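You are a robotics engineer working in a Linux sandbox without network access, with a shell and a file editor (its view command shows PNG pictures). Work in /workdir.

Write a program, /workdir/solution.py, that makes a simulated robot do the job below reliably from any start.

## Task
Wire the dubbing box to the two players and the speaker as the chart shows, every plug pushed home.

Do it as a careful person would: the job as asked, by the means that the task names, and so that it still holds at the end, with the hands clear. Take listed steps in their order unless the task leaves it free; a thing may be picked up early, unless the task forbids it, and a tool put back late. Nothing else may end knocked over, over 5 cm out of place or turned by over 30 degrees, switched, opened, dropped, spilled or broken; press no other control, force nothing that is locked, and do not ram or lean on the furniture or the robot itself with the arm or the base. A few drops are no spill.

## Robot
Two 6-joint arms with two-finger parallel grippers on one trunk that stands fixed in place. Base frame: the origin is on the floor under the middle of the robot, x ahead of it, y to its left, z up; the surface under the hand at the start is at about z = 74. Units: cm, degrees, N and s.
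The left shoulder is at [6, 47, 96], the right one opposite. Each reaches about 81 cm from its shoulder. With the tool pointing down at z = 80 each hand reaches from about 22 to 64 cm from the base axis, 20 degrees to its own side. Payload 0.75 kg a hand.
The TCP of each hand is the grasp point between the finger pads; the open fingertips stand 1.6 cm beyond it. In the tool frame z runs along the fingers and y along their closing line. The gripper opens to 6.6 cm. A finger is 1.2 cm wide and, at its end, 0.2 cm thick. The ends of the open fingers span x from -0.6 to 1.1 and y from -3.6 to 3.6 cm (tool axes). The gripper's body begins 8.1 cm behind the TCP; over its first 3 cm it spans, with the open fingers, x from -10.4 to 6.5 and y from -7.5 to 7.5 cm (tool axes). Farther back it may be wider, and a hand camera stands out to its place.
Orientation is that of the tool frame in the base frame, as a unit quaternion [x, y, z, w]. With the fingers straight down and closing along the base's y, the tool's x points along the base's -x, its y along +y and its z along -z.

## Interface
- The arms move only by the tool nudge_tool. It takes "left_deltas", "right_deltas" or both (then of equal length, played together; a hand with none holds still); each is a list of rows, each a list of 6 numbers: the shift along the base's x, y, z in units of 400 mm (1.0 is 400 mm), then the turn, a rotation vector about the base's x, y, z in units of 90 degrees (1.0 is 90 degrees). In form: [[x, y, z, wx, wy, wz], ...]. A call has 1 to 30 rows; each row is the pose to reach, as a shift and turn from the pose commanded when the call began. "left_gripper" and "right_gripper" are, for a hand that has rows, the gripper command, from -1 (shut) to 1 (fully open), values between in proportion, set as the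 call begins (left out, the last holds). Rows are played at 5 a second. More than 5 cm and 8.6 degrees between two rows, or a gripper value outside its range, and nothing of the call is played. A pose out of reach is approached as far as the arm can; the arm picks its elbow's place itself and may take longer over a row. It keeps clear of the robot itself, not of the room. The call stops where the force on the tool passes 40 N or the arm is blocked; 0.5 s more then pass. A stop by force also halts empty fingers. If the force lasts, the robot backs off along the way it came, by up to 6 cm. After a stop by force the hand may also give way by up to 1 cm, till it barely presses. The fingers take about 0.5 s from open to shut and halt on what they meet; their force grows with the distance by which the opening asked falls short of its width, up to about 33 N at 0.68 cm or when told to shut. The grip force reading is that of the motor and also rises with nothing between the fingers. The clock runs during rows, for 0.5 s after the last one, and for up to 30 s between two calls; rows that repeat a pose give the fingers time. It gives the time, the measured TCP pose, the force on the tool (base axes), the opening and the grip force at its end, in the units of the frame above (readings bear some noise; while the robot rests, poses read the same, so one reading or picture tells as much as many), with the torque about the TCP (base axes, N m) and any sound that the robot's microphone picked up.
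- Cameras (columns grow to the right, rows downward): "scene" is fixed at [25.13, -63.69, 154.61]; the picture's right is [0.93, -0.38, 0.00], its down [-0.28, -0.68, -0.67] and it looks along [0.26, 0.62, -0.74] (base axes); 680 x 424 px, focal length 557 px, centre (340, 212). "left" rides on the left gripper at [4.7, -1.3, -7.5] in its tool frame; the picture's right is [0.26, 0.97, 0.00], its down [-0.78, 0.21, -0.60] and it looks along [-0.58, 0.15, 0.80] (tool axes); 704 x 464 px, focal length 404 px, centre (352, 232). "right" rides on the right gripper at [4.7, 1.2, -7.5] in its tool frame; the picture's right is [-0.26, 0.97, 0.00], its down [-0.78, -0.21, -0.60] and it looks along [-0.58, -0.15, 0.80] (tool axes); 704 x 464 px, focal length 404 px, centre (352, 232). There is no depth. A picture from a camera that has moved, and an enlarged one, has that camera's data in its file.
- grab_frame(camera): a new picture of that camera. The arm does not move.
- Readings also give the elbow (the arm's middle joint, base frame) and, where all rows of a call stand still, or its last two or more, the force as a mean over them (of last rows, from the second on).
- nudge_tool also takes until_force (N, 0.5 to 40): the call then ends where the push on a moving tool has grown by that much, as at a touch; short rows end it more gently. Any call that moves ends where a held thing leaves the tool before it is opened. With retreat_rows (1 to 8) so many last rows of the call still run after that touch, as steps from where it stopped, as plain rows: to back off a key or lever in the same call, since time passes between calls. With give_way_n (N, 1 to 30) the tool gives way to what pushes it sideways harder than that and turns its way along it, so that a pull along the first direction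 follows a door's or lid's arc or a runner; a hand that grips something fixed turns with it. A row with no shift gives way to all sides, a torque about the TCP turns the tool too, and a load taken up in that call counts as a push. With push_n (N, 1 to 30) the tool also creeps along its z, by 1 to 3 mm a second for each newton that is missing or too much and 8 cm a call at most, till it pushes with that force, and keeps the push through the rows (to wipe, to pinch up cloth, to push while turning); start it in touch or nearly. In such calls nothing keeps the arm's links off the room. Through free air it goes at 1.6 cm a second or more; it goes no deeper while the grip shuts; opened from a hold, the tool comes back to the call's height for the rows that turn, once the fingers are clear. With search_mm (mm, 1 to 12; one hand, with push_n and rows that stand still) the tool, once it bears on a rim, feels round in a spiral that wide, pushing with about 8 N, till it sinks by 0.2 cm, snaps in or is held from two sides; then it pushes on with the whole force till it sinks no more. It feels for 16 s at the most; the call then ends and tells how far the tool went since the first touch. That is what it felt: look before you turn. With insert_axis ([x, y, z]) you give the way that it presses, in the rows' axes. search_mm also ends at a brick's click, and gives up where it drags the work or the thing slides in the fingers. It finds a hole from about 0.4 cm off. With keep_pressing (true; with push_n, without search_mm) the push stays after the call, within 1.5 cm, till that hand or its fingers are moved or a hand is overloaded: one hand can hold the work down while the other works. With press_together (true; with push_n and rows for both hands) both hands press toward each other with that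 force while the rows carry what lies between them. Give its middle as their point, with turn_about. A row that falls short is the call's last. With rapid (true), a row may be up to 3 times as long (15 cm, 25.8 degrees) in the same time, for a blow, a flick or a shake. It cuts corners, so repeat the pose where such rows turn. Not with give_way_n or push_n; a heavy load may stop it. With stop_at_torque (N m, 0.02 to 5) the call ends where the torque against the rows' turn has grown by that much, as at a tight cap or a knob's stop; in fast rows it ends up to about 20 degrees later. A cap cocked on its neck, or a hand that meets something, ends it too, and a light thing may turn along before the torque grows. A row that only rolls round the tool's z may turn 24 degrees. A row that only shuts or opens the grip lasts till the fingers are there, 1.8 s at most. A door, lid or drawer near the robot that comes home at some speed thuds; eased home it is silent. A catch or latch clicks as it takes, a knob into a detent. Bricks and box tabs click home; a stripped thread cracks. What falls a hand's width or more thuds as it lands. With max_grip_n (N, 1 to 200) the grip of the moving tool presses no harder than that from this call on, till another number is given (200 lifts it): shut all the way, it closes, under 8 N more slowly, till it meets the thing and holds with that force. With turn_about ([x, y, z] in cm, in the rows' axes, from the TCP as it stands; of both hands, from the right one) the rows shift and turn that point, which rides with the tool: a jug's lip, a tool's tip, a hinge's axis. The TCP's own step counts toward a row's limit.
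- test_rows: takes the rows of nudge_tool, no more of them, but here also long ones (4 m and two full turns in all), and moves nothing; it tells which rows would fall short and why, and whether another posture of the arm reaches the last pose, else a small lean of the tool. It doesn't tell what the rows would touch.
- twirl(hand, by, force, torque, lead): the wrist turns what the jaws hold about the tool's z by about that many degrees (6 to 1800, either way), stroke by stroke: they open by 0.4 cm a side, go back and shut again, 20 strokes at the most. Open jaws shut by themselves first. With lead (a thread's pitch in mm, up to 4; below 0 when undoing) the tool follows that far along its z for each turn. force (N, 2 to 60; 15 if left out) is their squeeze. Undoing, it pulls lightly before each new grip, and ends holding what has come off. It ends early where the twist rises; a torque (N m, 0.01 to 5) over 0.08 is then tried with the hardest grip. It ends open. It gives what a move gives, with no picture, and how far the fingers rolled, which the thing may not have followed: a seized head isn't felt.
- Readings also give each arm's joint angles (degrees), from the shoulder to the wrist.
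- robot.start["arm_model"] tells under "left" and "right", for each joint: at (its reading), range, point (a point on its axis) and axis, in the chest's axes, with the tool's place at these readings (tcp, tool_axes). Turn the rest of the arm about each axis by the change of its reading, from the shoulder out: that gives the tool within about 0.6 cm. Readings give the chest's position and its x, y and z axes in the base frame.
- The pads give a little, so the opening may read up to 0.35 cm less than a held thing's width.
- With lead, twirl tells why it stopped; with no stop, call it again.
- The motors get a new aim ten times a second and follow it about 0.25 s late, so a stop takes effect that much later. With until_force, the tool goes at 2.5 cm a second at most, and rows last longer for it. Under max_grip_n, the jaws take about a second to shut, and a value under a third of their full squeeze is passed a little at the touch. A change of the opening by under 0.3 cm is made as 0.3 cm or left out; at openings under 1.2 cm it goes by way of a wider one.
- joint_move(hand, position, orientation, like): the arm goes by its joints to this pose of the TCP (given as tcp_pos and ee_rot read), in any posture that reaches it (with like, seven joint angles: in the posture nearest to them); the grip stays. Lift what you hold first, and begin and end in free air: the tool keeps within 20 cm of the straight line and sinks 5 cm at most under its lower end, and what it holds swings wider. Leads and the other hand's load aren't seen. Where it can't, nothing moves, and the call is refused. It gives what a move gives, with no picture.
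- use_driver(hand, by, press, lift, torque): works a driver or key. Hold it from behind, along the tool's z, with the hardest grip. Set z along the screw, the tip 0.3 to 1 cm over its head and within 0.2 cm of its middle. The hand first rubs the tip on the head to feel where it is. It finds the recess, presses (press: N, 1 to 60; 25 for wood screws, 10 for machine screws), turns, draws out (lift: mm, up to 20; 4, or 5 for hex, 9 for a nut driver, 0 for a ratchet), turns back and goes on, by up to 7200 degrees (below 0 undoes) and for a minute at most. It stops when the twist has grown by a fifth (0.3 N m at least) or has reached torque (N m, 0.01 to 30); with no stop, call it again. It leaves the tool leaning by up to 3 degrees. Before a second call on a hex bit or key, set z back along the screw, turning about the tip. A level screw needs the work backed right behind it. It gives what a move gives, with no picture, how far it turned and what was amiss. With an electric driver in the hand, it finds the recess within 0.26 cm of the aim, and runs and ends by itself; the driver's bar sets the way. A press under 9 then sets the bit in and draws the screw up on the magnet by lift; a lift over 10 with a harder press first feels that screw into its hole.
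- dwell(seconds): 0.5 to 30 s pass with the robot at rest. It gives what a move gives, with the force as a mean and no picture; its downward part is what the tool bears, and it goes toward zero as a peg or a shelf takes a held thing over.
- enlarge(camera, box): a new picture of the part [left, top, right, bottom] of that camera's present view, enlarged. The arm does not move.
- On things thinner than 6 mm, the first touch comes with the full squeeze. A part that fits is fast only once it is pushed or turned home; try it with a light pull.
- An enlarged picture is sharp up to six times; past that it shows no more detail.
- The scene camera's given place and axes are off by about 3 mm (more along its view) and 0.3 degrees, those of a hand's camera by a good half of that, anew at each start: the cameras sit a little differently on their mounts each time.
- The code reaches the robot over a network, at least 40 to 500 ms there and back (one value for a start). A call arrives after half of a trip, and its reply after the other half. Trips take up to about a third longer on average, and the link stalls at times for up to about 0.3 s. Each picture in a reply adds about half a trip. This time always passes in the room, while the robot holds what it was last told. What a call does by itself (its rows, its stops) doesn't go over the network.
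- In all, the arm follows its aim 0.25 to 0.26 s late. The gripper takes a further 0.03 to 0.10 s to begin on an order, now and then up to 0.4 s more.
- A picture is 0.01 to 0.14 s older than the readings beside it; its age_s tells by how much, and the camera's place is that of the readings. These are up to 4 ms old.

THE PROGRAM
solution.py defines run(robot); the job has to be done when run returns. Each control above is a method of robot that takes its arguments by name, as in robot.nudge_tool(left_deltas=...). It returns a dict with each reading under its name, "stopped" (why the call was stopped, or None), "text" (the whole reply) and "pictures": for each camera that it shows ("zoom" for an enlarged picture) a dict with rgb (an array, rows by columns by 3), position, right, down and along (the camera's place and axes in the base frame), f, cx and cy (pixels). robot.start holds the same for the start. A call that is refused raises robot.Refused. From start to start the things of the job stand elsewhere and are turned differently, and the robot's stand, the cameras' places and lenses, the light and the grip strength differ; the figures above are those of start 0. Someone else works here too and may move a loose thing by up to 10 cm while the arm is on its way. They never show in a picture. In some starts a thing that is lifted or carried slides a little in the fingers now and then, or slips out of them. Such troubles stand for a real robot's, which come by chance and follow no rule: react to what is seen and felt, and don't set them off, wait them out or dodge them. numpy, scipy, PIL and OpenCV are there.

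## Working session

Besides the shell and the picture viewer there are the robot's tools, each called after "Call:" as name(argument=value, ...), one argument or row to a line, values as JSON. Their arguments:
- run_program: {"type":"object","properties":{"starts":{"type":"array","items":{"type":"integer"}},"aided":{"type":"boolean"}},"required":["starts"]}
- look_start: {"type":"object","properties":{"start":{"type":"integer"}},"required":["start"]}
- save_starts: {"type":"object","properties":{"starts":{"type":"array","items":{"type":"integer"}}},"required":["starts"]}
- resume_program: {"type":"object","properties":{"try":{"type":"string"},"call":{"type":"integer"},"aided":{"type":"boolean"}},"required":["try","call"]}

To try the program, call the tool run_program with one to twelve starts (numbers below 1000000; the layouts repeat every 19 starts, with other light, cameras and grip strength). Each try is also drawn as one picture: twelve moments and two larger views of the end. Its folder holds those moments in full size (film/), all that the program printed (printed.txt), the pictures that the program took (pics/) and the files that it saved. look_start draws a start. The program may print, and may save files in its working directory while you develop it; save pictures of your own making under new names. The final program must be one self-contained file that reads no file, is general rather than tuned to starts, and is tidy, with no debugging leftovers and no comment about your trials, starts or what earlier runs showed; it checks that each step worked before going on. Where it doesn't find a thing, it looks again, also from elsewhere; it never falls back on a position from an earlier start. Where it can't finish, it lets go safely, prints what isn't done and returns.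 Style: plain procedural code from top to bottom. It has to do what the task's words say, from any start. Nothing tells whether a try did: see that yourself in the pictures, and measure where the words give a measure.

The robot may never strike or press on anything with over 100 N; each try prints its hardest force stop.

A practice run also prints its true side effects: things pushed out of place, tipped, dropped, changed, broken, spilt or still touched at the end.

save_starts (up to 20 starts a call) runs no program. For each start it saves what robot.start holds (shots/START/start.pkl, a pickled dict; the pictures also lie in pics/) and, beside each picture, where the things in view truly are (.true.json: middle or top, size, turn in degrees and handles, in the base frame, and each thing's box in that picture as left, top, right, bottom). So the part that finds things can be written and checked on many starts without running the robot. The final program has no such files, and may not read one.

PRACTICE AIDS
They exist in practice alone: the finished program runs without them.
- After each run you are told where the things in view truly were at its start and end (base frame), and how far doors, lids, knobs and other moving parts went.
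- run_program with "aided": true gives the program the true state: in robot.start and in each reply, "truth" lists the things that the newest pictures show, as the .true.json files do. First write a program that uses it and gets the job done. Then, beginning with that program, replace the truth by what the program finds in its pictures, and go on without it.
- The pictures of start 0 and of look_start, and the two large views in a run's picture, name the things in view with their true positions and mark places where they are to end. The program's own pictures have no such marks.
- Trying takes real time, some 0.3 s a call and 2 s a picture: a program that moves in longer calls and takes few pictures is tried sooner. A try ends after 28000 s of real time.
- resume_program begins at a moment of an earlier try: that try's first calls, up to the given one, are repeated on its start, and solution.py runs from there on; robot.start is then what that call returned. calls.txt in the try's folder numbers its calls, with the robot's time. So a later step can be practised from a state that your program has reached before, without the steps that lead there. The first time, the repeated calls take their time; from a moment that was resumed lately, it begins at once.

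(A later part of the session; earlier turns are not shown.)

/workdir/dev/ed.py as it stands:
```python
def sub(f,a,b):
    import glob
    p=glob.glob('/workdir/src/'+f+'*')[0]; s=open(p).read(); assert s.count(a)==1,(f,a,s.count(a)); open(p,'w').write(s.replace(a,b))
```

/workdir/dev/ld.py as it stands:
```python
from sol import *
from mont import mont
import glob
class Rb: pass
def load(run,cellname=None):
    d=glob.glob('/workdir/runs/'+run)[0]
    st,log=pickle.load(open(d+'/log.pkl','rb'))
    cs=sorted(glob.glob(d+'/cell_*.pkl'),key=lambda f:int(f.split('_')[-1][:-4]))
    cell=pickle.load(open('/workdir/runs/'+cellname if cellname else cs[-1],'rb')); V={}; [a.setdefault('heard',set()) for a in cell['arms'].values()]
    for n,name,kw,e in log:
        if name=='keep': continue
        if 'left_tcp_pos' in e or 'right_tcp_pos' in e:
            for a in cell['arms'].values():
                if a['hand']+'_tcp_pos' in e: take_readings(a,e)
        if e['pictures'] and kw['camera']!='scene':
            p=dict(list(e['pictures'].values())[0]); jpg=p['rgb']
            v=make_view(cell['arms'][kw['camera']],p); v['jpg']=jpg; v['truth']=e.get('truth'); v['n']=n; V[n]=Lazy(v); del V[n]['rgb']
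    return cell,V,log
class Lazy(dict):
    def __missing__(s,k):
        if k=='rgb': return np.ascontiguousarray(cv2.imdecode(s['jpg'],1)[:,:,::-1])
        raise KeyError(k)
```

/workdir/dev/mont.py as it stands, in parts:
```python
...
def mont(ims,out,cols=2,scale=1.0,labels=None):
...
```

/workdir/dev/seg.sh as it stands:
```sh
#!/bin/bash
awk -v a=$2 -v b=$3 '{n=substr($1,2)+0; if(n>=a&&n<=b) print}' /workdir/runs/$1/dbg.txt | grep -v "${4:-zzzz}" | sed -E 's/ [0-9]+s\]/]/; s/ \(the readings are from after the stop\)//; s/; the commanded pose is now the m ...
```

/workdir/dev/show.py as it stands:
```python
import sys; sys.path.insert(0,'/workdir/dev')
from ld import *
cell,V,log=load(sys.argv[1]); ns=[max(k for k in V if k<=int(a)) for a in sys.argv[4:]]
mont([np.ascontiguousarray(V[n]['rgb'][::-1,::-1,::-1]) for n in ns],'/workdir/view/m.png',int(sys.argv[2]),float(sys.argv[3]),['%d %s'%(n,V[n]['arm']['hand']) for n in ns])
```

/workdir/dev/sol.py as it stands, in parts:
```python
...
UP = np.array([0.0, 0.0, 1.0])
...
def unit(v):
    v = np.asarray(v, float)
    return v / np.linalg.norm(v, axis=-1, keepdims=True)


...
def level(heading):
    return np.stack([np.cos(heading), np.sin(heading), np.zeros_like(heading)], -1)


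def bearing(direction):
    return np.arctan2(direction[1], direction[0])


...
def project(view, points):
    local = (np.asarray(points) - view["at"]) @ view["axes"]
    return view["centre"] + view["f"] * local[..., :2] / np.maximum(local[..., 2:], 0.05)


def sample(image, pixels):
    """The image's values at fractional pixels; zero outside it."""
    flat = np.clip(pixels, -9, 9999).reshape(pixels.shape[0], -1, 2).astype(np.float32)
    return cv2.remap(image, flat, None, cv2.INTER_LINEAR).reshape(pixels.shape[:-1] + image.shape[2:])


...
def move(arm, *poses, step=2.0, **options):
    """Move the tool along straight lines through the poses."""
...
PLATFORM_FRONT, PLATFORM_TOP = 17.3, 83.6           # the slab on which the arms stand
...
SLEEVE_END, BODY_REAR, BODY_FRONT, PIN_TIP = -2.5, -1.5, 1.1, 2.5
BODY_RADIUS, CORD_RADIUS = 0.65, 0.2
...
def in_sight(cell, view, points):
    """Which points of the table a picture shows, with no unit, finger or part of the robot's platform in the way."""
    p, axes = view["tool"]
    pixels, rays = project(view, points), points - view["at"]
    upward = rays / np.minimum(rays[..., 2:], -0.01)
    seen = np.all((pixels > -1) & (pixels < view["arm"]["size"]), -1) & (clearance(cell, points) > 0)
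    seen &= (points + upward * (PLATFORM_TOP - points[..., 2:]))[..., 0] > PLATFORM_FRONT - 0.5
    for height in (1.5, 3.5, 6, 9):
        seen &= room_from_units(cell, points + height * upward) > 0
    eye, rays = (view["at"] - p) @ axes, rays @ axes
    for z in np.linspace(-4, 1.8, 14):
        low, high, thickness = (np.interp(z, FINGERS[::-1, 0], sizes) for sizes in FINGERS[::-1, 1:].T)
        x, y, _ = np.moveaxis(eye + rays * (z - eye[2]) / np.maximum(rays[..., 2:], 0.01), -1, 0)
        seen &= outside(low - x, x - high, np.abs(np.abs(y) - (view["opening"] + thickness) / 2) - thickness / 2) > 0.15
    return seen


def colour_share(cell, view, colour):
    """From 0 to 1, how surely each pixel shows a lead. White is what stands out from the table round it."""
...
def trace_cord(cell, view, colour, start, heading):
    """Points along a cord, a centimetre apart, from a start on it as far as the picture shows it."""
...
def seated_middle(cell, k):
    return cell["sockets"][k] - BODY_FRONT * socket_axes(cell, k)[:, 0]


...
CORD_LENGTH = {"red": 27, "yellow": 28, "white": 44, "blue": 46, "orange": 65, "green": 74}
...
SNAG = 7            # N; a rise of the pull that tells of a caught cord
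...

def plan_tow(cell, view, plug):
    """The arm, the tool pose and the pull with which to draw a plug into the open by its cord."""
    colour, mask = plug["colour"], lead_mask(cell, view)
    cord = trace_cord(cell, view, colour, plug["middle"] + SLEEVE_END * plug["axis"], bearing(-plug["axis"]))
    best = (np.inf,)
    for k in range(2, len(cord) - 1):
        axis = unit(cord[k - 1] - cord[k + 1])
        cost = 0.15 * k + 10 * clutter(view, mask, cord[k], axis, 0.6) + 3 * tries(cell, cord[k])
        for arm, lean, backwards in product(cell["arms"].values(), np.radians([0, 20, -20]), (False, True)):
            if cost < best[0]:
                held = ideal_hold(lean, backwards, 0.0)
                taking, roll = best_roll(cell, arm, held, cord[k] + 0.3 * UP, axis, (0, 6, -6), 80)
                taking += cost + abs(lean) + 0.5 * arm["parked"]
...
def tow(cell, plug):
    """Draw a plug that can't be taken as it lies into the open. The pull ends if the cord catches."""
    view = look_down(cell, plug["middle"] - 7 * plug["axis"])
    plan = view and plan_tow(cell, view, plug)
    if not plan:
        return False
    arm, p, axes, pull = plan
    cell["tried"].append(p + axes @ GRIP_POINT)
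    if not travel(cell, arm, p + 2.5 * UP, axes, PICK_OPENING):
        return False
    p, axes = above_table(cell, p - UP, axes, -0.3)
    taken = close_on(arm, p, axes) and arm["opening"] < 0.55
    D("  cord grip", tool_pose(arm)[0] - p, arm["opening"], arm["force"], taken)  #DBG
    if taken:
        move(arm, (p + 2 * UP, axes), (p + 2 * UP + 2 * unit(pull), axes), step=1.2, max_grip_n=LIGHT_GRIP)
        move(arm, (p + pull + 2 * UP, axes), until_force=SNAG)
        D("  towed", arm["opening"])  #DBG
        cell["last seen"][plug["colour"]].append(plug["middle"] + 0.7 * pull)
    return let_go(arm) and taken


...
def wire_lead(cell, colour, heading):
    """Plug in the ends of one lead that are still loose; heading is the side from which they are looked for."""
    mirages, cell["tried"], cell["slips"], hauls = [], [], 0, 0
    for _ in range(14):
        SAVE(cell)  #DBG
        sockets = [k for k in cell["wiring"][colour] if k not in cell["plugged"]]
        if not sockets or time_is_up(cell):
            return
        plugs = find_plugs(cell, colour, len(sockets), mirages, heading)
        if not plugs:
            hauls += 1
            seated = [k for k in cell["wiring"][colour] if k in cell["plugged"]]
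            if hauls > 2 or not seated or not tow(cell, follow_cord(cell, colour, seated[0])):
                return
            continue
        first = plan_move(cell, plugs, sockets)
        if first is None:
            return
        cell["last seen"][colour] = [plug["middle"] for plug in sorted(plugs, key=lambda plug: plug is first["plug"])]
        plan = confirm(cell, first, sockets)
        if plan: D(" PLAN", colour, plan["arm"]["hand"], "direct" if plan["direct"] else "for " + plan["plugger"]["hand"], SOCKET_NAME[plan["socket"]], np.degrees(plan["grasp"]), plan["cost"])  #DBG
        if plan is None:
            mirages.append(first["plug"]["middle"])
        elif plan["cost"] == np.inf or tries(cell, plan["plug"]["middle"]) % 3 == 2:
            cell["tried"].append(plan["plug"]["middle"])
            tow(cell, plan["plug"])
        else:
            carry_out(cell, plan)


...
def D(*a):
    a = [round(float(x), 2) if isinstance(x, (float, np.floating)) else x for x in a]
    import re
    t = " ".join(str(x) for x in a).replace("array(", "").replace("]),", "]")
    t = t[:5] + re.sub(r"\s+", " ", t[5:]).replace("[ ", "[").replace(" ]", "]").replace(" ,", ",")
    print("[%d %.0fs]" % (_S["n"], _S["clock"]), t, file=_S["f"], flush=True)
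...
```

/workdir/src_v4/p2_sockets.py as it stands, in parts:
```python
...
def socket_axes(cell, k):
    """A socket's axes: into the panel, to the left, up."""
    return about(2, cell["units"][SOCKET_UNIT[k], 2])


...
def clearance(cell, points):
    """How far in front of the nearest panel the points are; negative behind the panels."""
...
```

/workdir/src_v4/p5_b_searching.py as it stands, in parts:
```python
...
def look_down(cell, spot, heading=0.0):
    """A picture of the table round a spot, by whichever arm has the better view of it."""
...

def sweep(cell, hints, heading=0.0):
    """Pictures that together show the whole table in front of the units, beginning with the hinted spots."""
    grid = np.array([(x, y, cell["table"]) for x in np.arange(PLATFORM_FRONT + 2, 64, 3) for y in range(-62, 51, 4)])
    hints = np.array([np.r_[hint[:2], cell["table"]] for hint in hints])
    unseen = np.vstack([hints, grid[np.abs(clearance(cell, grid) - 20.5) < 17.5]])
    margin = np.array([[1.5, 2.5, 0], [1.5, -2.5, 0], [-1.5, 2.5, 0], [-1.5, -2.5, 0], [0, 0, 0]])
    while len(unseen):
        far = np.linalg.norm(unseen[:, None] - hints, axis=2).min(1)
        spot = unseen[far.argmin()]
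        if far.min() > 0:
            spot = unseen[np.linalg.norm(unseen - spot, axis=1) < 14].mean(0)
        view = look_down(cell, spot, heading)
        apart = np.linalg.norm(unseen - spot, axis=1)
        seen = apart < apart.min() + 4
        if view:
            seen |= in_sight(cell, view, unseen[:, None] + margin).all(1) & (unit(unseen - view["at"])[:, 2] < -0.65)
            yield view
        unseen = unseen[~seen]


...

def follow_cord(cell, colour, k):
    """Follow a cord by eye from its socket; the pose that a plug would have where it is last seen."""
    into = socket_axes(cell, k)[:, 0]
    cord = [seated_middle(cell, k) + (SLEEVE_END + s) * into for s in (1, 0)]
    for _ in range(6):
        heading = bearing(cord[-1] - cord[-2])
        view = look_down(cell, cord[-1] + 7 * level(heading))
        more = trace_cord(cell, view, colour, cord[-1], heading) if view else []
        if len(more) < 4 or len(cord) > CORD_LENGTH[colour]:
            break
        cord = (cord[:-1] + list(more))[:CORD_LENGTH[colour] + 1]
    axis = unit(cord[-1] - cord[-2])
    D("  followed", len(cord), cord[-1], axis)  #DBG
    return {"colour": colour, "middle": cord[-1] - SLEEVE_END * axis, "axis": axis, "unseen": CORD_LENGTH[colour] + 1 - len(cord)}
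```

```bash
cd /workdir; python3 dev/brief.py 024 | cut -c1-1100
```

```text
024_start190 | 47 red R 2.15 in3(2) s* | 128 red L 1.7 in2 s* | 187 yel R 1.18 in8* | 221 yel R 1.11 in9(2)* | 284 whi R 1.64 in4(1)* | 341 whi L 1.55 in1* | 374 blu L>R 3.04 lay | 393 blu R 1.07 in7* | 426 blu R 3.54 in10(2) F503 F503 s- F524 F524 s* | 533 ora L>R 3.04 lay | 558 ora R 1.06 in6* | 599 ora L>R 3.04 lay | 618 ora R 1.54 in11* | 653 gre L 1.93 in0* | 691 gre L>R 3.84 lay | 709 gre R 2.35 in5* || ROUND740(0) 762:UNIT 3 moved [0.87 0.45 -0.01] 0.0 767 1101s END [] cpu 25.8
024_start191 | 45 red R 1.34 | 61 red R 3.7 in3 s* | 117 red L 2.92 142!! limp [0.74 1.27 -1.27 0.16 0.37 -0.21] [-9.4 7.1 3.6] None in2(6) s* | 257 yel R 1.69 in8* | 293 yel R 1.1 in9* | 327 whi R 1.24 in4* | 364 whi R>L 3.27 lay | 382 whi L 1.16 in1(1)* | 436 blu L>R 3.04 lay | 454 blu R 1.12 in7* | 491 blu R 1.27 in10* | 532 ora L>R 3.04 lay | 557 ora R 1.09 in6 s* | 617 ora L>R 3.04 lay | 636 ora R 1.48 in11 s* | 695 gre L 1.76 729:UNIT 0 moved [0.66 0.21 0.] 0.0 in0* | 735 gre L>R 3.69 lay | 754 gre R 1.13 in5* || ROUND789(0) 792:UNIT 0 moved [0.04 0.78 -0.07] 0.0 817 1285s END [] cpu 27.17
024_start192 | 53 red R 3.59 | 71 red R>R 18.6 lay | 90 red R 1.02 F131 F131 in3(1)* | 138 red R 1.11 in2* | 180 yel R 1.41 in8(4)* | 273 yel R 1.38 in9(1)* | 329 whi R 2.9 bad2.37 | 338 whi R 10.7 bad2.35 | 349 whi R 18.8 towT | 363 whi R 1.42 in4(2) s* | 454 whi R 1.96 in1* | 493 blu L>R 3.46 lay | 514 blu R 1.23 in7* | 548 blu R 1.55 in10* | 584 ora L>R 3.04 lay | 610 ora R 1.17 in6(2)* | 677 ora R 2.6 in11* look8@723 | 725 gre R 1.98 in5(2)* look24@848 follow towT F865 mirage875 look18@912 follow towT F927 mirage937 look22@983 || ROUND983(1) mirage1013 look26@1068 follow towT F1085 look23@1138 follow towT F1153 look4@1163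 mirage1165 look25@1222 || ROUND1222(1) mirage1252 look4@1260 mirage1262 look24@1313 follow towT F1328 look26@1387 follow F1400 towF || ROUND1402(1) mirage1433 look19@1475 follow towT F1490 look6@1504 mirage1506 look20@1549 follow towT F1564 look22@1615 || ROUND1615(1) mirage1648 look24@1705 follow towT F1721 look25@1778 follow towT F1793 look23@1846 || ROUND1846(1) look4@1878 | 1878 gre L inf notow look26@1937 follow towT F1952 mirage1963 look5@1973 mirage1975 |
024_start194 | 37 red R 1.45 in3* | 72 red R>R 14.1 lay | 92 red R 3.01 F131 F131 in2(1) s* | 156 yel R 1.09 in8* | 189 yel R 1.07 in9 s* | 242 whi R 1.37 F270 F270 in4* | 277 whi R>L 3.04 lay | 296 whi L 2.02 in1 F342 F342 s* | 350 blu L>R 3.22 lay | 368 blu R 1.29 in7 s* | 424 blu R 2.88 noheld436 lay left438 LOST | 445 blu R 3.77 in10(2)* | 510 ora L>R 3.04 lay | 536 ora R 1.2 F607 F607 in6(3)* | 617 ora L>R 3.18 lay | 635 ora R 1.66 in11* | 670 gre L 1.52 699:UNIT 0 moved [0.81 0.04 0.] 0.0 in0 703:UNIT 0 moved [0.61 0.87 -0.13] 0.0 720:UNIT 0 moved [1.45 -0.04 0.] 0.0 s- 725:UNIT 0 moved [1.23 -0.05 -0.14] 0.0 744:UNIT 0 moved [0.21 -0. 0.] 0.0 s* | 751 gre L>R 3.04 lay | 770 gre R 1.19 in5* || ROUND798(0) 801:UNIT 0 moved [0.92 0.09 -0.12] 0.0 825 1315s END [] cpu 28.22
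024_start195 | 67 red R 1.54 in3* | 103 red L 2.16 cant lay | 121 red L 1.05 in2* | 168 yel R 0.95 in8* | 202 yel R 1.72 in9* | 235 whi R 2.83 in4* | 273 whi L 3.07 in1* | 308 blu L>R 3.04 lay | 327 blu R 1.81 in7(1)* | 387 blu R 1.38 in10* | 422 ora L>R 3.05 lay | 443 ora R 1.23 F472 F472 in6* | 482 ora L>R 3.81 lay | 500 ora R 1.46 in11(1)* | 551 gre L 2.35 in0(2)* | 611 gre L>R 4.03 lay | 631 gre R 1.13 in5* || ROUND663(0) 690 1181s END [] cpu 28.56
024_start196 | 45 red R 1.02 F73 F73 in3* | 80 red R 1.68 F133 F133 in2(2) s* | 158 yel R 1.02 in8(1)* | 204 yel R 2.05 in9(1)* | 253 whi R 1.53 nocollar266 268:UNIT 2 moved [-1.84 0.42] -4.31 362:UNIT 2 moved [0.26 -0.02 0.] 0.0 in4(6) 366:UNIT 2 moved [0.42 0.22] -2.09 s* | 384 whi R 3.14 in1(1)* | 433 blu L>R 3.61 lay | 451 blu R 1.46 495:UNIT 2 moved [0.65 -0.07 0.] 0.0 in7(1)* | 501 blu R 1.53 in10* | 538 ora L>R 3.04 lay | 563 ora R 1.23 594:UNIT 2 moved [0.43 -0.04 0.] 0.0 in6* | 606 ora R 2.04 in11 s* | 661 gre L 1.48 704:UNIT 0 moved [1.89 0.51 0.] 0.0 in0(1) 708:UNIT 0 moved [0.27 1.2 -0.38] 0.0 724:UNIT 0 moved [1.3 0.29 0.] 0.0 s* | 732 gre R 4.8 bad2.27 | 745 gre R 12.7 nocollar758 763:UNIT 2 moved [-0.33 -1.11 0.12] 0.0 in5(2) s* || ROUND801(0) 804:UNIT 0 moved [0.74 0.58 -0.43] 0.0 821:UNIT 2 moved [1.24 -0.17 -0.14] 0.0 830 1390s END [] cpu 26.83
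024_start198 | 53 red R 1.32 in3* | 89 red R 1.04 in2(1)* | 140 yel R 1.28 in8 s* | 190 yel R 1.42 in9* | 223 whi R 1.56 in4(3)* | 300 whi R 1.48 in1* | 334 blu L>R 3.21 lay | 358 blu R 1.58 in7* | 392 blu R 2.64 in10* | 426 ora L>R 3.04 lay | 447 ora R 1.2 in6(2)* look4@528 | 530 ora R 2.18 in11 s* | 582 gre L 3.99 in0(1)* | 630 gre R inf notow | 634 gre R inf notow | 638 gre R inf notow | 642 gre R inf notow | 646 gre R inf notow | 650 gre R inf notow | 654 gre R inf notow | 658 gre R inf notow | 662 gre R inf notow | 666 gre R inf notow | 670 gre R inf notow | 674 gre R inf notow | 678 gre R inf notow || ROUND680(1) | 707 gre R inf notow | 711 gre R inf notow | 715 gre R inf notow | 719 gre R inf notow | 723 gre R inf notow | 727 gre R inf notow | 731 gre R inf notow | 735 gre R inf notow | 739 gre R inf notow | 743 gre R inf notow | 747 gre R inf notow | 751 gre R inf notow | 755 gre R inf notow | 759 gre R inf notow || ROUND761(1) | 787 gre R inf notow | 791 gre R inf notow | 795 gre R inf notow | 799 gre R inf notow | 803 gre R inf notow | 807 gre R inf notow | 811 gre R inf no
024_start199 | 67 red R 1.15 in3* | 103 red R 4.49 in2* | 145 yel R 1.24 in8* | 179 yel R 1.43 | 195 yel R 17.4 towT | 209 yel R 1.59 in9* | 252 whi R 3.77 in4(1)* | 309 whi R 1.72 in1* | 347 blu L>R 3.17 lay | 365 blu R 1.42 397:UNIT 2 moved [0.26 -0. 0.] 0.0 in7* | 403 blu R 1.61 in10* | 437 ora L>R 3.04 lay | 459 ora R 1.35 in6(1)* | 511 ora R 2.79 | 527 ora R 18.2 towT | 541 ora R 1.9 in11* | 578 gre L 1.72 in0* | 614 gre R 1.43 in5* || ROUND644(0) 671 1015s END [] cpu 30.54
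024_start200 | 45 red R 1.12 | 62 red R 2.29 in3* | 100 red R 2.19 in2(1)* | 148 yel R 1.07 in9 s* | 200 yel R 1.13 in8(1)* | 248 whi R 1.18 in4* | 282 whi R 3.46 in1* | 319 blu L>R 3.04 lay | 340 blu R 1.15 in7* | 375 blu R 1.43 in10* | 410 ora L>R 3.04 lay | 435 ora R 1.11 in6(1)* look4@491 mirage493 mirage501 look5@511 | 514 ora R 2.87 in11* | 553 gre L 1.68 582:UNIT 0 moved [0.12 0. 0.] 0.0 in0* | 588 gre L>R 3.73 lay | 606 gre R 1.14 in5(1) s* || ROUND668(0) 696 1166s END [] cpu 26.45
024_start201 | 47 red R 1.1 in3 s* | 101 red L 1.27 F137 F137 in2* | 145 yel R 0.95 in8* | 185 yel R 2.05 cant lay | 217 yel R 3.12 lay | 338 yel R 2.31 in9* | 378 whi R 1.39 in4* | 413 whi L 1.44 in1(1)* | 463 blu L>R 3.13 lay | 482 blu R 1.1 in7* | 518 blu R 5.27 in10* | 553 ora L>R 3.04 lay | 578 ora R 1.07 in6* | 621 ora L>R 3.04 lay | 640 ora R 1.69 in11* | 674 gre L 1.81 in0 s* | 733 gre L>R 3.19 lay | 751 gre R 1.07 in5* || ROUND784(0) 812 1437s END [] cpu 28.8
024_start203 | 53 red R 1.3 in3* | 90 red R 1.92 in2* | 127 yel R 1.08 in8* | 162 yel R 1.27 in9* | 200 whi R 2.16 in4 s* | 256 whi R 1.8 in1 s* | 311 blu L>R 3.04 lay | 332 blu R 1.18 in7* | 365 blu R 3.61 in10 s* | 419 ora L>R 3.04 lay | 444 ora R 1.73 in6(1)* | 501 ora R 2.45 in11* | 538 gre L 4.89 in0(2)* | 603 gre R inf towT F612 | 620 gre R 2.05 in5* || ROUND655(0) 682 1146s END [] cpu 26.46
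024_start208 | 91 red R 1.02 in3* | 137 red L 1.9 F230 F230 in2(4) F248 F248 s* | 259 yel R 3.38 in8 F309 F309 s* | 317 yel R 1.23 in9* | 355 whi R 4.57 in4(2)* | 421 whi L 4.51 noheld430 lay | 440 whi L 1.32 F482 F482 in1(1) s* | 503 blu L>R 3.63 lay | 522 blu R 1.15 in7 s* | 574 blu R 1.43 in10 s* | 629 ora L>R 3.04 lay | 654 ora R 1.11 in6(2)* | 728 ora R 3.16 in11* | 765 gre L 1.64 794:UNIT 0 moved [1.07 -0. 0.] 0.0 in0* | 800 gre L>R 4.14 lay | 820 gre R 2.27 in5* || ROUND862(0) 865:UNIT 0 moved [0.4 0.75 -0.17] 0.0 889 1329s END [] cpu 35.71
```

View /workdir/runs/024_start198/film.png

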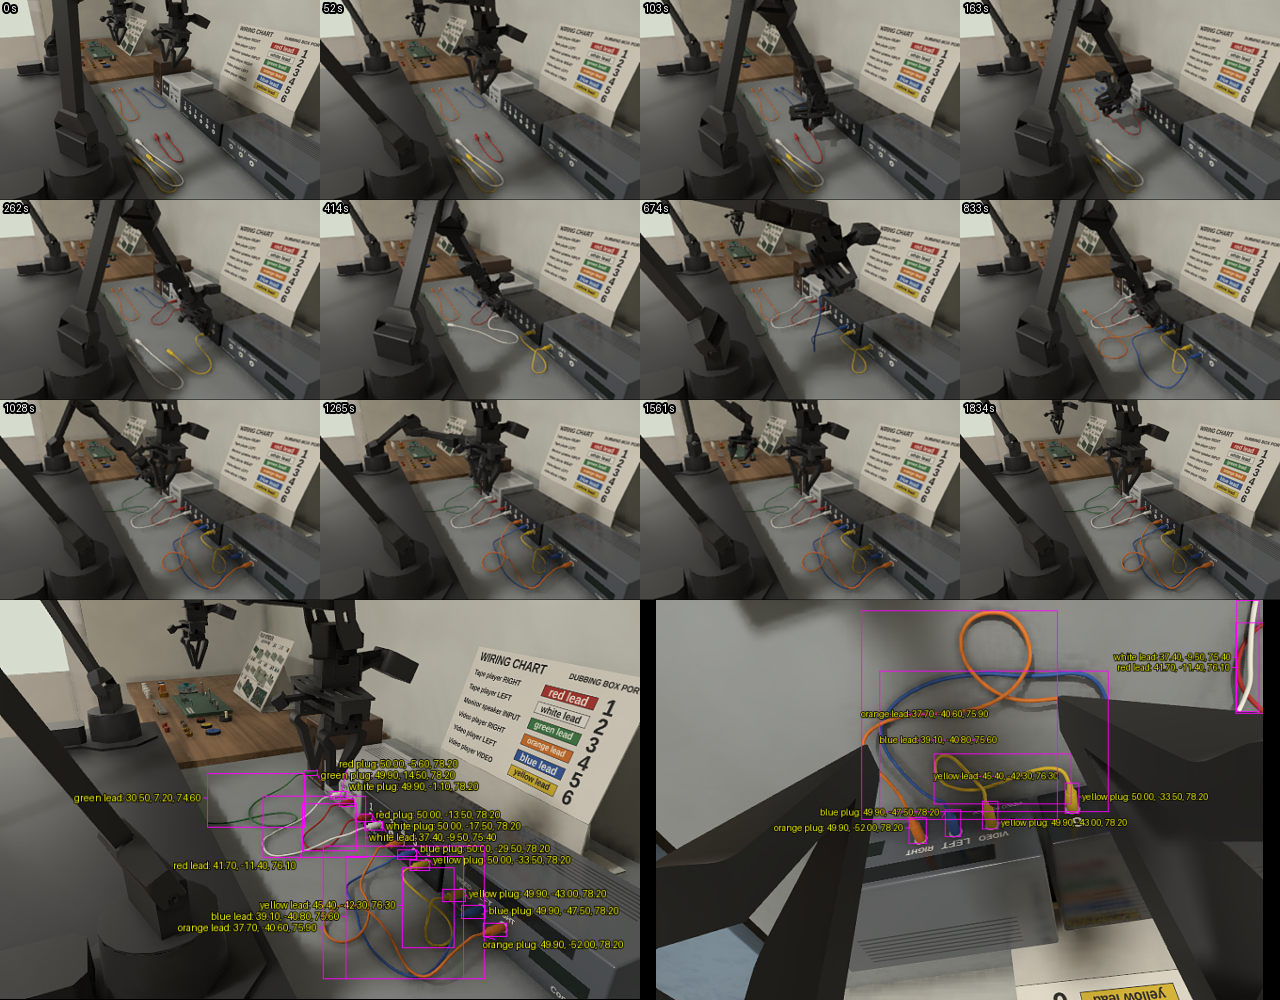

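```bash
cd /workdir; W=200 dev/seg.sh 024_start198 578 640 | grep -v "hover\|push\|enter" | head -40; python3 dev/show.py 024_start198 2 0.9 630 632
```

```text
[580]  found green 1 [([24.2, 23., 74.9] 92, 1.0), ([20.3, 22.8, 75.1] 92, 1.0)] 
[582]   close 0.0 [([24.23, 22.96, 74.79] 92, 1.0), ([20.27, 22.74, 74.87] 93, 0.85)] 
[582]  PLAN green left direct speaker INPUT [31. 0. 14.] 3.99
[582]   clutter [0. 0. 0. 0.]
[584]   pick refit [-0.02 0.04 -0.11] h 0.32 pitch -0.0 1.0 1.0
[586]   down [-0.01 -0.01 -0.08] 0.07 [1.4 -0.8 3.4]
[589]   held [0.15 -0.03 1.55] lean 30.45 skew 0.0 match 0.92 open 1.15
[589]   stray [0. 0. 0. 0. 0.]
[589]   carry [25. 21. 130.] [33. 14. 130.] [44. 14. 81.]
[594]   held [0.12 -0.02 1.62] lean 30.09 skew 0.01 match 0.92 open 1.15
[595]   collar speaker INPUT [-0.19 -0.06 -0.04] 0.8 roll 0.0 cost 0.72 [-47. 47. 85. 42. 34. -82.]
[608]   held [0.11 -0.02 1.64] lean 29.1 skew 0.0 match 0.96 open 1.15
[609]   collar speaker INPUT [-0.24 -0.06 -0.06] 1.0 roll 0.0 cost 0.67 [-47. 47. 86. 43. 33. -82.]
[622]    !! left ['heard: snap'] [49. 15.08 79.54]
[624]   HOME left green 0 1 True [1.27 -0.05 -0.06]
[630]  found green 2 [([18.5, 23.5, 75.] 75, 0.99)] 
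[630]  PLAN green right direct port 3 [25. 0. 0.] inf
[632]   tow 14 (inf,)
[634]  found green 1 [([18.5, 23.4, 75.1] 76, 1.0)] 
[634]  PLAN green right direct port 3 [25. 0. 0.] inf
[636]   tow 14 (inf,)
[638]  found green 1 [([18.5, 23.4, 75.1] 76, 1.0)] 
[638]  PLAN green right direct port 3 [25. 0. 0.] inf
[640]   tow 14 (inf,)
```

View /workdir/view/m.png

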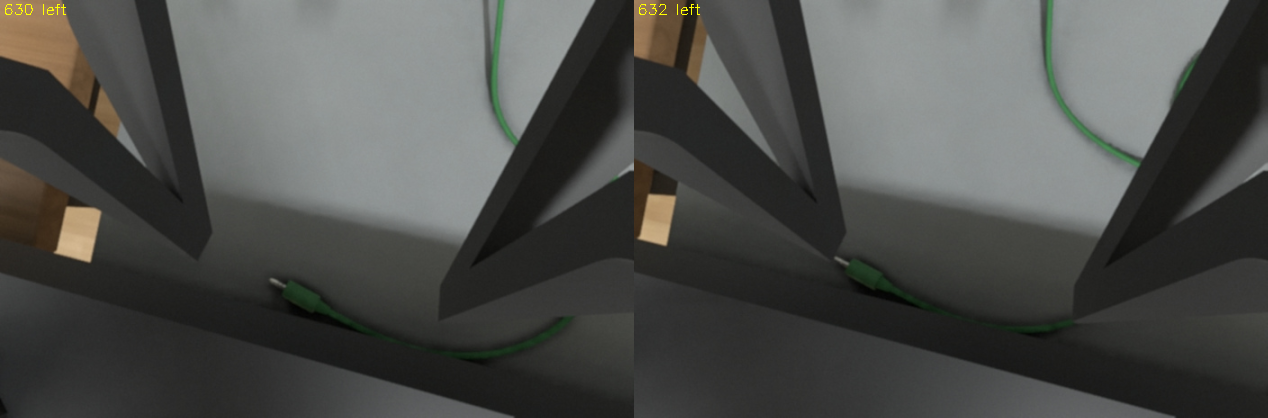

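```bash
cd /workdir && W=220 dev/seg.sh 024_start192 705 1160 | grep -v "hover\|push\|enter\|inspect\|collar\|held" | head -70
```

```text
[723]  found green 8 [([28.8, -14.8, 74.4] 85, 1.0)] 
[725]   close 0.0 [([28.93, -14.72, 74.64] 86, 1.0)] 
[725]  PLAN green right direct port 3 [25. 0. 7.] 1.98
[725]   clutter [0.06 0.04 0.06 0.01]
[727]   pick refit [-0.03 -0.05 0.13] h 0.65 pitch -0.04 1.0 1.0
[729]   down [-0.11 -0.06 -0.21] 0.23 [0.4 -3.1 11.9]
[732]   stray [0. 0. 0. 0. 0.06]
[732]   carry [29. -16. 130.] [35. -21. 130.] [50. -20. 81.]
[791]    !! right ['heard: snap'] [54.97 -20.86 79.38]
[794]   HOME right green 5 2 True [1.52 0.1 -0.18]
[823]    off [0.87 0.08 1.81]
[848]  found green 24 [] 
[857]   followed 43 [31.13 -38.58 74.42] [0.93 -0.37 0.]
[859]   tow 11 (np.float64(1.4047954780081189), 7)
[859]   pull 7.33 [25.1 -35.34 74.42] [4.17 23.64 0.]
[862]   down [0.17 -0.04 -0.09] 0.14 [-6.2 -3. 20.5]
[863]   cord grip [-0.14 -0.01 0.14] 0.28 [-5.81 -3.2 20.04] True
[865]    !! right ["stopped in row 11 (right hand): the force on the tool changed by as much as was asked; the commanded pose now lies on the row's line, as far along as the tool got"] [29.37 -18.52 76.41]
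[865]   towed 0.35
[873]  found green 3 [([29.5, -26.1, 74.5] -64, 0.68)] 
[875]   close 0.0 [] 
[912]  found green 18 [] 
[919]   followed 40 [30.45 -27.18 74.42] [0.86 -0.51 0.]
[921]   tow 32 (np.float64(1.0499999523162842), 7)
[921]   pull 7.77 [28.94 -21.03 74.42] [2.95 16.74 0.]
[924]   down [0.01 0.08 -0.21] 0.21 [-1.4 -1.3 11.]
[925]   cord grip [-0.33 0.17 0.19] 0.07 [-1.76 0.16 11.98] True
[927]    !! right ["stopped in row 5 (right hand): the force on the tool changed by as much as was asked; the commanded pose now lies on the row's line, as far along as the tool got"] [31.04 -14.46 76.31]
[927]   towed 0.07
[935]  found green 3 [([32., -24.2, 75.] -52, 0.61)] 
[937]   close 0.0 [] 
[960]    off [0.19 -0.75 -2.15]
[983]  found green 22 [] 
[983] ROUND ['green lead in speaker INPUT']
[988]    off [0.48 -0.04 2.35]
[1011]  found green 2 [([32.5, -23.7, 74.7] -33, 0.66)] 
[1013]   close 0.0 [] 
[1060]    way 4 0 7 0.2
[1068]  found green 26 [] 
[1075]   followed 40 [31.82 -23.4 74.42] [0.8 -0.6 0.]
[1077]   tow 37 (np.float64(0.30000001192092896), 2)
[1077]   pull 4.98 [30.29 -22.11 74.42] [-2.95 16.74 0.]
[1082]   down [-0.07 -0.06 -0.22] 0.22 [-5.1 -7.2 8.5]
[1083]   cord grip [0.13 0.06 0.2] 0.3 [-4.06 -5.67 6.87] True
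[1085]    !! right ["stopped in row 3 (right hand): the force on the tool changed by as much as was asked; the commanded pose now lies on the row's line, as far along as the tool got"] [30.94 -20.66 76.89]
[1085]   towed 0.39
[1138]  found green 23 [] 
[1145]   followed 41 [32.32 -24.1 74.42] [0.66 -0.75 0.]
[1147]   tow 13 (np.float64(1.0499999523162842), 7)
[1147]   pull 5.54 [26.94 -20.07 74.42] [2.26 12.8 0.]
[1150]   down [0.05 0.04 -0.22] 0.22 [-2.9 -5.2 13.]
[1151]   cord grip [0. 0.19 0.21] 0.21 [-4.06 -4.68 9.54] True
[1153]    !! right ["stopped in row 3 (right hand): the force on the tool changed by as much as was asked; the commanded pose now lies on the row's line, as far along as the tool got"] [28.65 -16.53 76.35]
[1153]   towed 0.32
```

View /workdir/runs/024_start192/film.png

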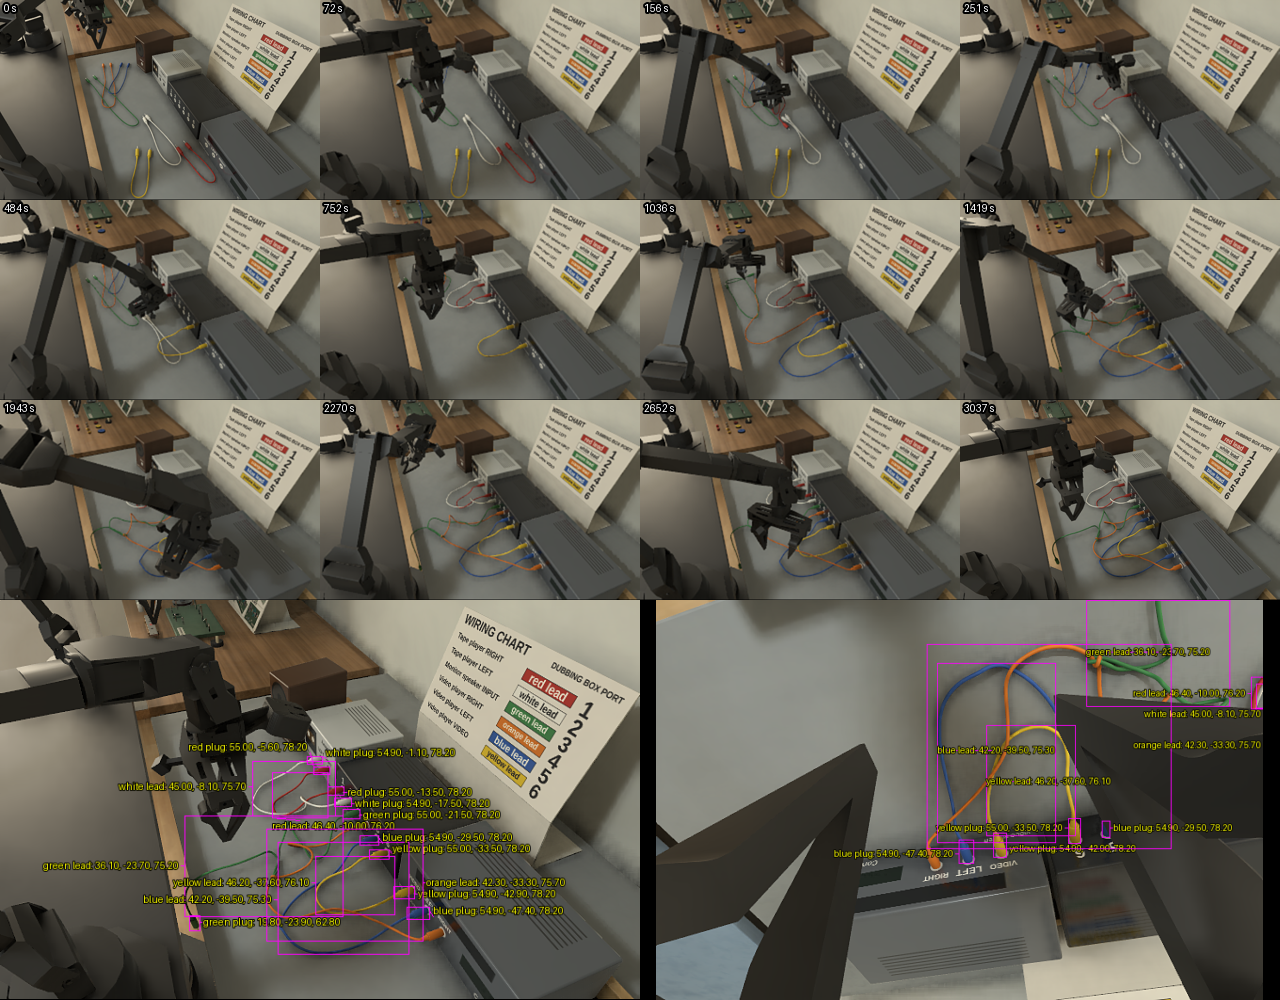

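```bash
cd /workdir; python3 dev/show.py 024_start192 3 0.68 675 723 853 855 1073 1077
```

```text
(no output)
```

View /workdir/view/m.png

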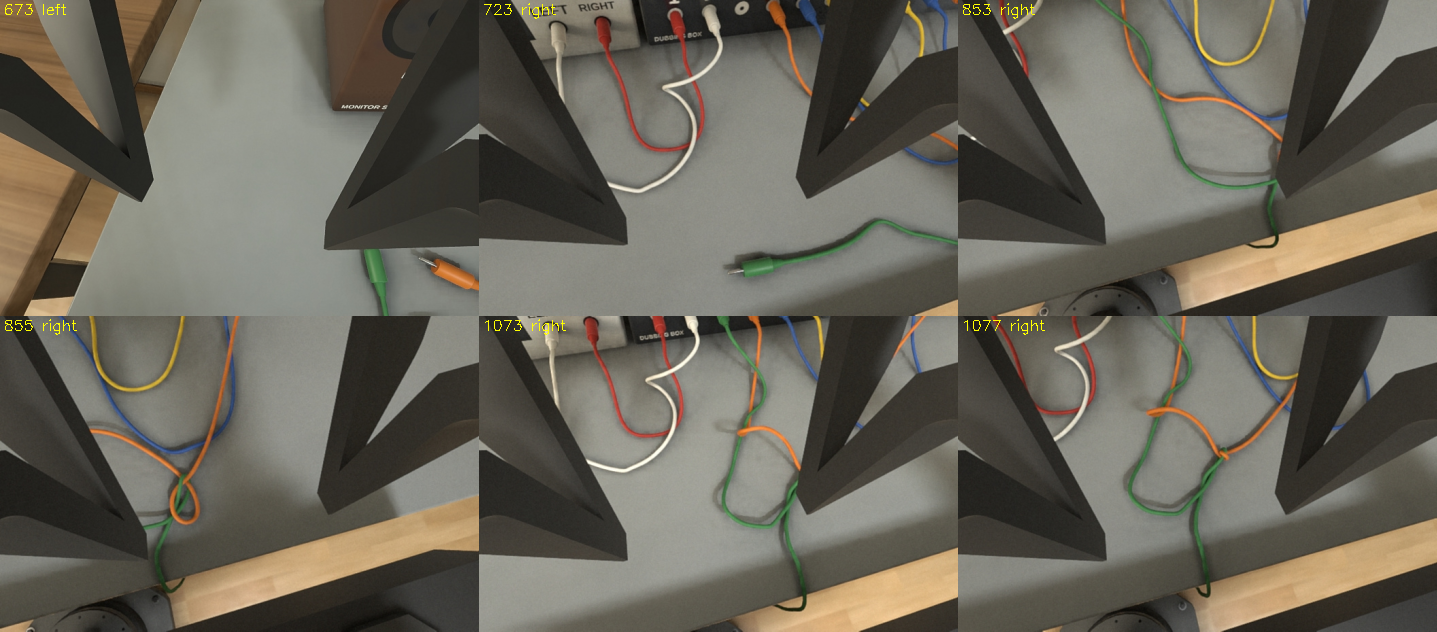

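```bash
cd /workdir && grep -n "def clearance" -A8 src/p2_sockets.py; cat dev/ld.py; cat > dev/t26.py <<'EOF'
import sys; sys.path.insert(0,'/workdir/dev')
from ld import *
ims=[]
for run,n in (('024_start192',855),('024_start192',1077),('024_start194',668),('024_start196',659),('024_start208',763),('024_start198',632)):
    cell,V,log=load(run); v=V[max(k for k in V if k<=n)]; im=np.ascontiguousarray(v['rgb'][:,:,::-1])
    for d,c in ((36,(0,0,255)),(34,(0,255,255))):
        P=project(v,np.array([[cell['units'][2,0]-d,y,cell['table']] for y in np.arange(-60,50,1.)]))
        for p in P:
            if abs(p).max()<2000: cv2.circle(im,(int(p[0]),int(p[1])),2,c,-1)
    ims.append(np.ascontiguousarray(im[::-1,::-1])); print(cell['units'][:,0]); del V,log
mont(ims,'/workdir/view/m.png',3,.65)
EOF
python3 dev/t26.py
```

```text
226:def clearance(cell, points):
227-    """How far in front of the nearest panel the points are; negative behind the panels."""
228-    offset = np.asarray(points)[..., None, :2] - cell["units"][:, :2]
229-    cos, sin = np.cos(cell["units"][:, 2]), np.sin(cell["units"][:, 2])
230-    before = -offset[..., 0] * cos - offset[..., 1] * sin
231-    along = offset[..., 1] * cos - offset[..., 0] * sin
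232-    beside = np.maximum(np.maximum(along - UNIT_LEFT, UNIT_RIGHT - along), 0)
233-    return np.where(beside > 0, np.hypot(np.maximum(before, 0), beside), before).min(-1)
234-
from sol import *
from mont import mont
import glob
class Rb: pass
def load(run,cellname=None):
    d=glob.glob('/workdir/runs/'+run)[0]
    st,log=pickle.load(open(d+'/log.pkl','rb'))
    cs=sorted(glob.glob(d+'/cell_*.pkl'),key=lambda f:int(f.split('_')[-1][:-4]))
    cell=pickle.load(open('/workdir/runs/'+cellname if cellname else cs[-1],'rb')); V={}; [a.setdefault('heard',set()) for a in cell['arms'].values()]
    for n,name,kw,e in log:
        if name=='keep': continue
        if 'left_tcp_pos' in e or 'right_tcp_pos' in e:
            for a in cell['arms'].values():
                if a['hand']+'_tcp_pos' in e: take_readings(a,e)
        if e['pictures'] and kw['camera']!='scene':
            p=dict(list(e['pictures'].values())[0]); jpg=p['rgb']
            v=make_view(cell['arms'][kw['camera']],p); v['jpg']=jpg; v['truth']=e.get('truth'); v['n']=n; V[n]=Lazy(v); del V[n]['rgb']
    return cell,V,log
class Lazy(dict):
    def __missing__(s,k):
        if k=='rgb': return np.ascontiguousarray(cv2.imdecode(s['jpg'],1)[:,:,::-1])
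        raise KeyError(k)
[52.77 56.52 56.61 56.82]
[52.77 56.52 56.61 56.82]
[60.04 60.96 61.05 59.4 ]
[59.7  60.6  60.37 60.14]
[53.86 56.07 56.1  56.12]
[50.82 50.94 51.09 51.27]
```

View /workdir/view/m.png

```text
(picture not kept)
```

```bash
cd /workdir && PYTHONPATH=dev python3 - <<'EOF'
from ed import *
sub('p2', '''    return np.where(beside > 0, np.hypot(np.maximum(before, 0), beside), before).min(-1)
''', '''    return np.where(beside > 0, np.hypot(np.maximum(before, 0), beside), before).min(-1)


def table_corner(cell):
    """The x of the table's near edge and the y of its left one."""
    return cell["units"][2, :2] + TABLE_CORNER
''')
sub('p4', '''    seen &= (points + upward''', '''    seen &= np.all((points[..., :2] - table_corner(cell)) * [1, -1] > -2, -1)
    seen &= (points + upward''')
sub('p5_b', '''    grid = np.array([(x, y, cell["table"]) for x in np.arange(PLATFORM_FRONT + 2, 64, 3) for y in range(-62, 51, 4)])
''', '''    grid = np.vstack([near_edge(cell, 4) + [x, 0, 0] for x in range(0, 40, 3)])
''')
sub('p5_b', '''grid[np.abs(clearance(cell, grid) - 20.5) < 17.5]])''', '''grid[clearance(cell, grid) > 3]])''')
sub('p5_b', '''def sweep(cell''', '''def near_edge(cell, step):
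    """Points along the near edge of the table, as far as it is not under the robot's platform."""
    near, left = table_corner(cell)
    return np.array([(max(near, PLATFORM_FRONT) + 2, y, cell["table"]) for y in np.arange(left - 2, -62, -step)])


def sweep(cell''')
s = open('src/p5_b_searching.py').read()
s = s[:s.index('def follow_cord')] + '''def along_cord(cell, plug):
    """Follow a cord by eye from its plug. Yields each picture, with the cord's points as far as they are known by then."""
    colour, cord = plug["colour"], plug["middle"] + np.outer([SLEEVE_END + 1, SLEEVE_END], plug["axis"])
    for _ in range(6):
        heading = bearing(cord[-1] - cord[-2])
        view = look_down(cell, cord[-1] + 5 * level(heading))
        more = trace_cord(cell, view, colour, cord[-1], heading) if view else []
        if len(more) < 4 or len(cord) > CORD_LENGTH[colour]:
            return
        cord = np.vstack([cord[:-1], more])[:CORD_LENGTH[colour] + 1]
        yield view, cord[1:]


def cord_end(colour, before, last, unseen):
    """The pose that a plug would have where its cord is last seen; unseen is how much of the cord lies beyond."""
    axis = unit(last - before)
    D("  cord end", last, axis, unseen)  #DBG
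    return {"colour": colour, "middle": last - SLEEVE_END * axis, "axis": axis, "unseen": unseen}


def from_socket(cell, colour):
    """Where a lead is lost from sight when it is followed from its plugged end."""
    for k in set(cell["wiring"][colour]) & set(cell["plugged"]):
        seated = {"colour": colour, "middle": seated_middle(cell, k), "axis": socket_axes(cell, k)[:, 0]}
        for _, cord in list(along_cord(cell, seated))[-1:]:
            return cord_end(colour, *cord[-2:], CORD_LENGTH[colour] - len(cord))
    return None


def over_edge(cell, colour):
    """Where a lead runs over the table's near edge, if it does."""
    edge = near_edge(cell, 0.2) + CORD_RADIUS * UP
    for spot in near_edge(cell, 9)[1::2]:
        view = look_down(cell, spot + [6, 0, 0])
        if view:
            shares = sample(colour_share(cell, view, colour), project(view, edge)) * in_sight(cell, view, edge)
            cord = max((trace_cord(cell, view, colour, edge[shares.argmax()], heading) for heading in (0, 0.9, -0.9)), key=len)
            if shares.max() > 0.6 and len(cord) > 4:
                return cord_end(colour, cord[2], cord[0], 8)
    return None
'''
open('src/p5_b_searching.py','w').write(s)
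sub('p5_c', '''def plan_tow(cell, view, plug):''', '''def plan_tow(cell, plug, view, cord):''')
sub('p5_c', '''    cord = trace_cord(cell, view, colour, plug["middle"] + SLEEVE_END * plug["axis"], bearing(-plug["axis"]))
''', '')
sub('p5_c', '''    view = look_down(cell, plug["middle"] - 7 * plug["axis"])
    plan = view and plan_tow(cell, view, plug)
''', '''    plan = next(filter(None, (plan_tow(cell, plug, view, cord) for view, cord in along_cord(cell, plug))), None)
''')
sub('p5_c', '''        move(arm, (p + pull + 2 * UP, axes), until_force=SNAG)
''', '''        cell["snags"] += not move(arm, (p + pull + 2 * UP, axes), until_force=SNAG + 2 * min(cell["snags"], 3))
''')
sub('p7', '''    mirages, cell["tried"], cell["slips"], hauls = [], [], 0, 0
''', '''    mirages, hauls = [], 0
    cell.update(tried=[], slips=0, snags=0)
''')
sub('p7', '''            hauls += 1
            seated = [k for k in cell["wiring"][colour] if k in cell["plugged"]]
            if hauls > 2 or not seated or not tow(cell, follow_cord(cell, colour, seated[0])):
                return
            continue
''', '''            hidden = hauls < 3 and (over_edge(cell, colour) or from_socket(cell, colour))
            if not hidden:
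                return
            tow(cell, hidden)
            hauls += 1
            continue
''')
EOF
sed -n 1,22p src/p2_sockets.py
```

```text
# ---------------------------------------------------------------- sockets and calibration

# The sockets from left to right: name, unit, place on its panel (cm to the left), light or dark collar.
SOCKETS = [("speaker INPUT", 0, 0.0, 1), ("tape LEFT", 1, 2.25, -1), ("tape RIGHT", 1, -2.25, -1)]
SOCKETS += [("port %d" % (k + 1), 2, 10.0 - 4 * k, 1) for k in range(6)]
SOCKETS += [("video VIDEO", 3, 4.5, 1), ("video LEFT", 3, 0.0, 1), ("video RIGHT", 3, -4.5, 1)]
SOCKET_NAME = [s[0] for s in SOCKETS]
SOCKET_UNIT, SOCKET_PLACE, SOCKET_SHADE = (np.array([s[k] for s in SOCKETS]) for k in (1, 2, 3))
UNIT_PLACE = np.array([38.0, 20.3, 0.0, -24.5])     # roughly, when the units stand side by side
UNIT_LEFT = np.array([6.5, 13.3, 13.5, 9.6])        # the panels' ends, from the middle of their sockets
UNIT_RIGHT = np.array([-3.5, -5.8, -13.5, -20.4])
UNIT_HEIGHT = np.array([17.0, 11.0, 9.0, 10.5])
COLLAR_RADIUS = 0.85
SOCKET_HEIGHT = 4.0
ERROR_SPREAD = np.r_[np.radians([1.2, 0.8, 0.8, 3.5, 2.0, 2.0]), [0.15] * 3, np.radians([0.2] * 3)]
SPOKES = np.stack([np.cos(np.arange(36) * np.pi / 18), np.sin(np.arange(36) * np.pi / 18)], 1)


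def fit_ellipse(points):
    """Middle, half axes (as columns) and relative roughness of the ellipse through the points."""
    middle, size, angle = cv2.fitEllipse(points.astype(np.float32))
```

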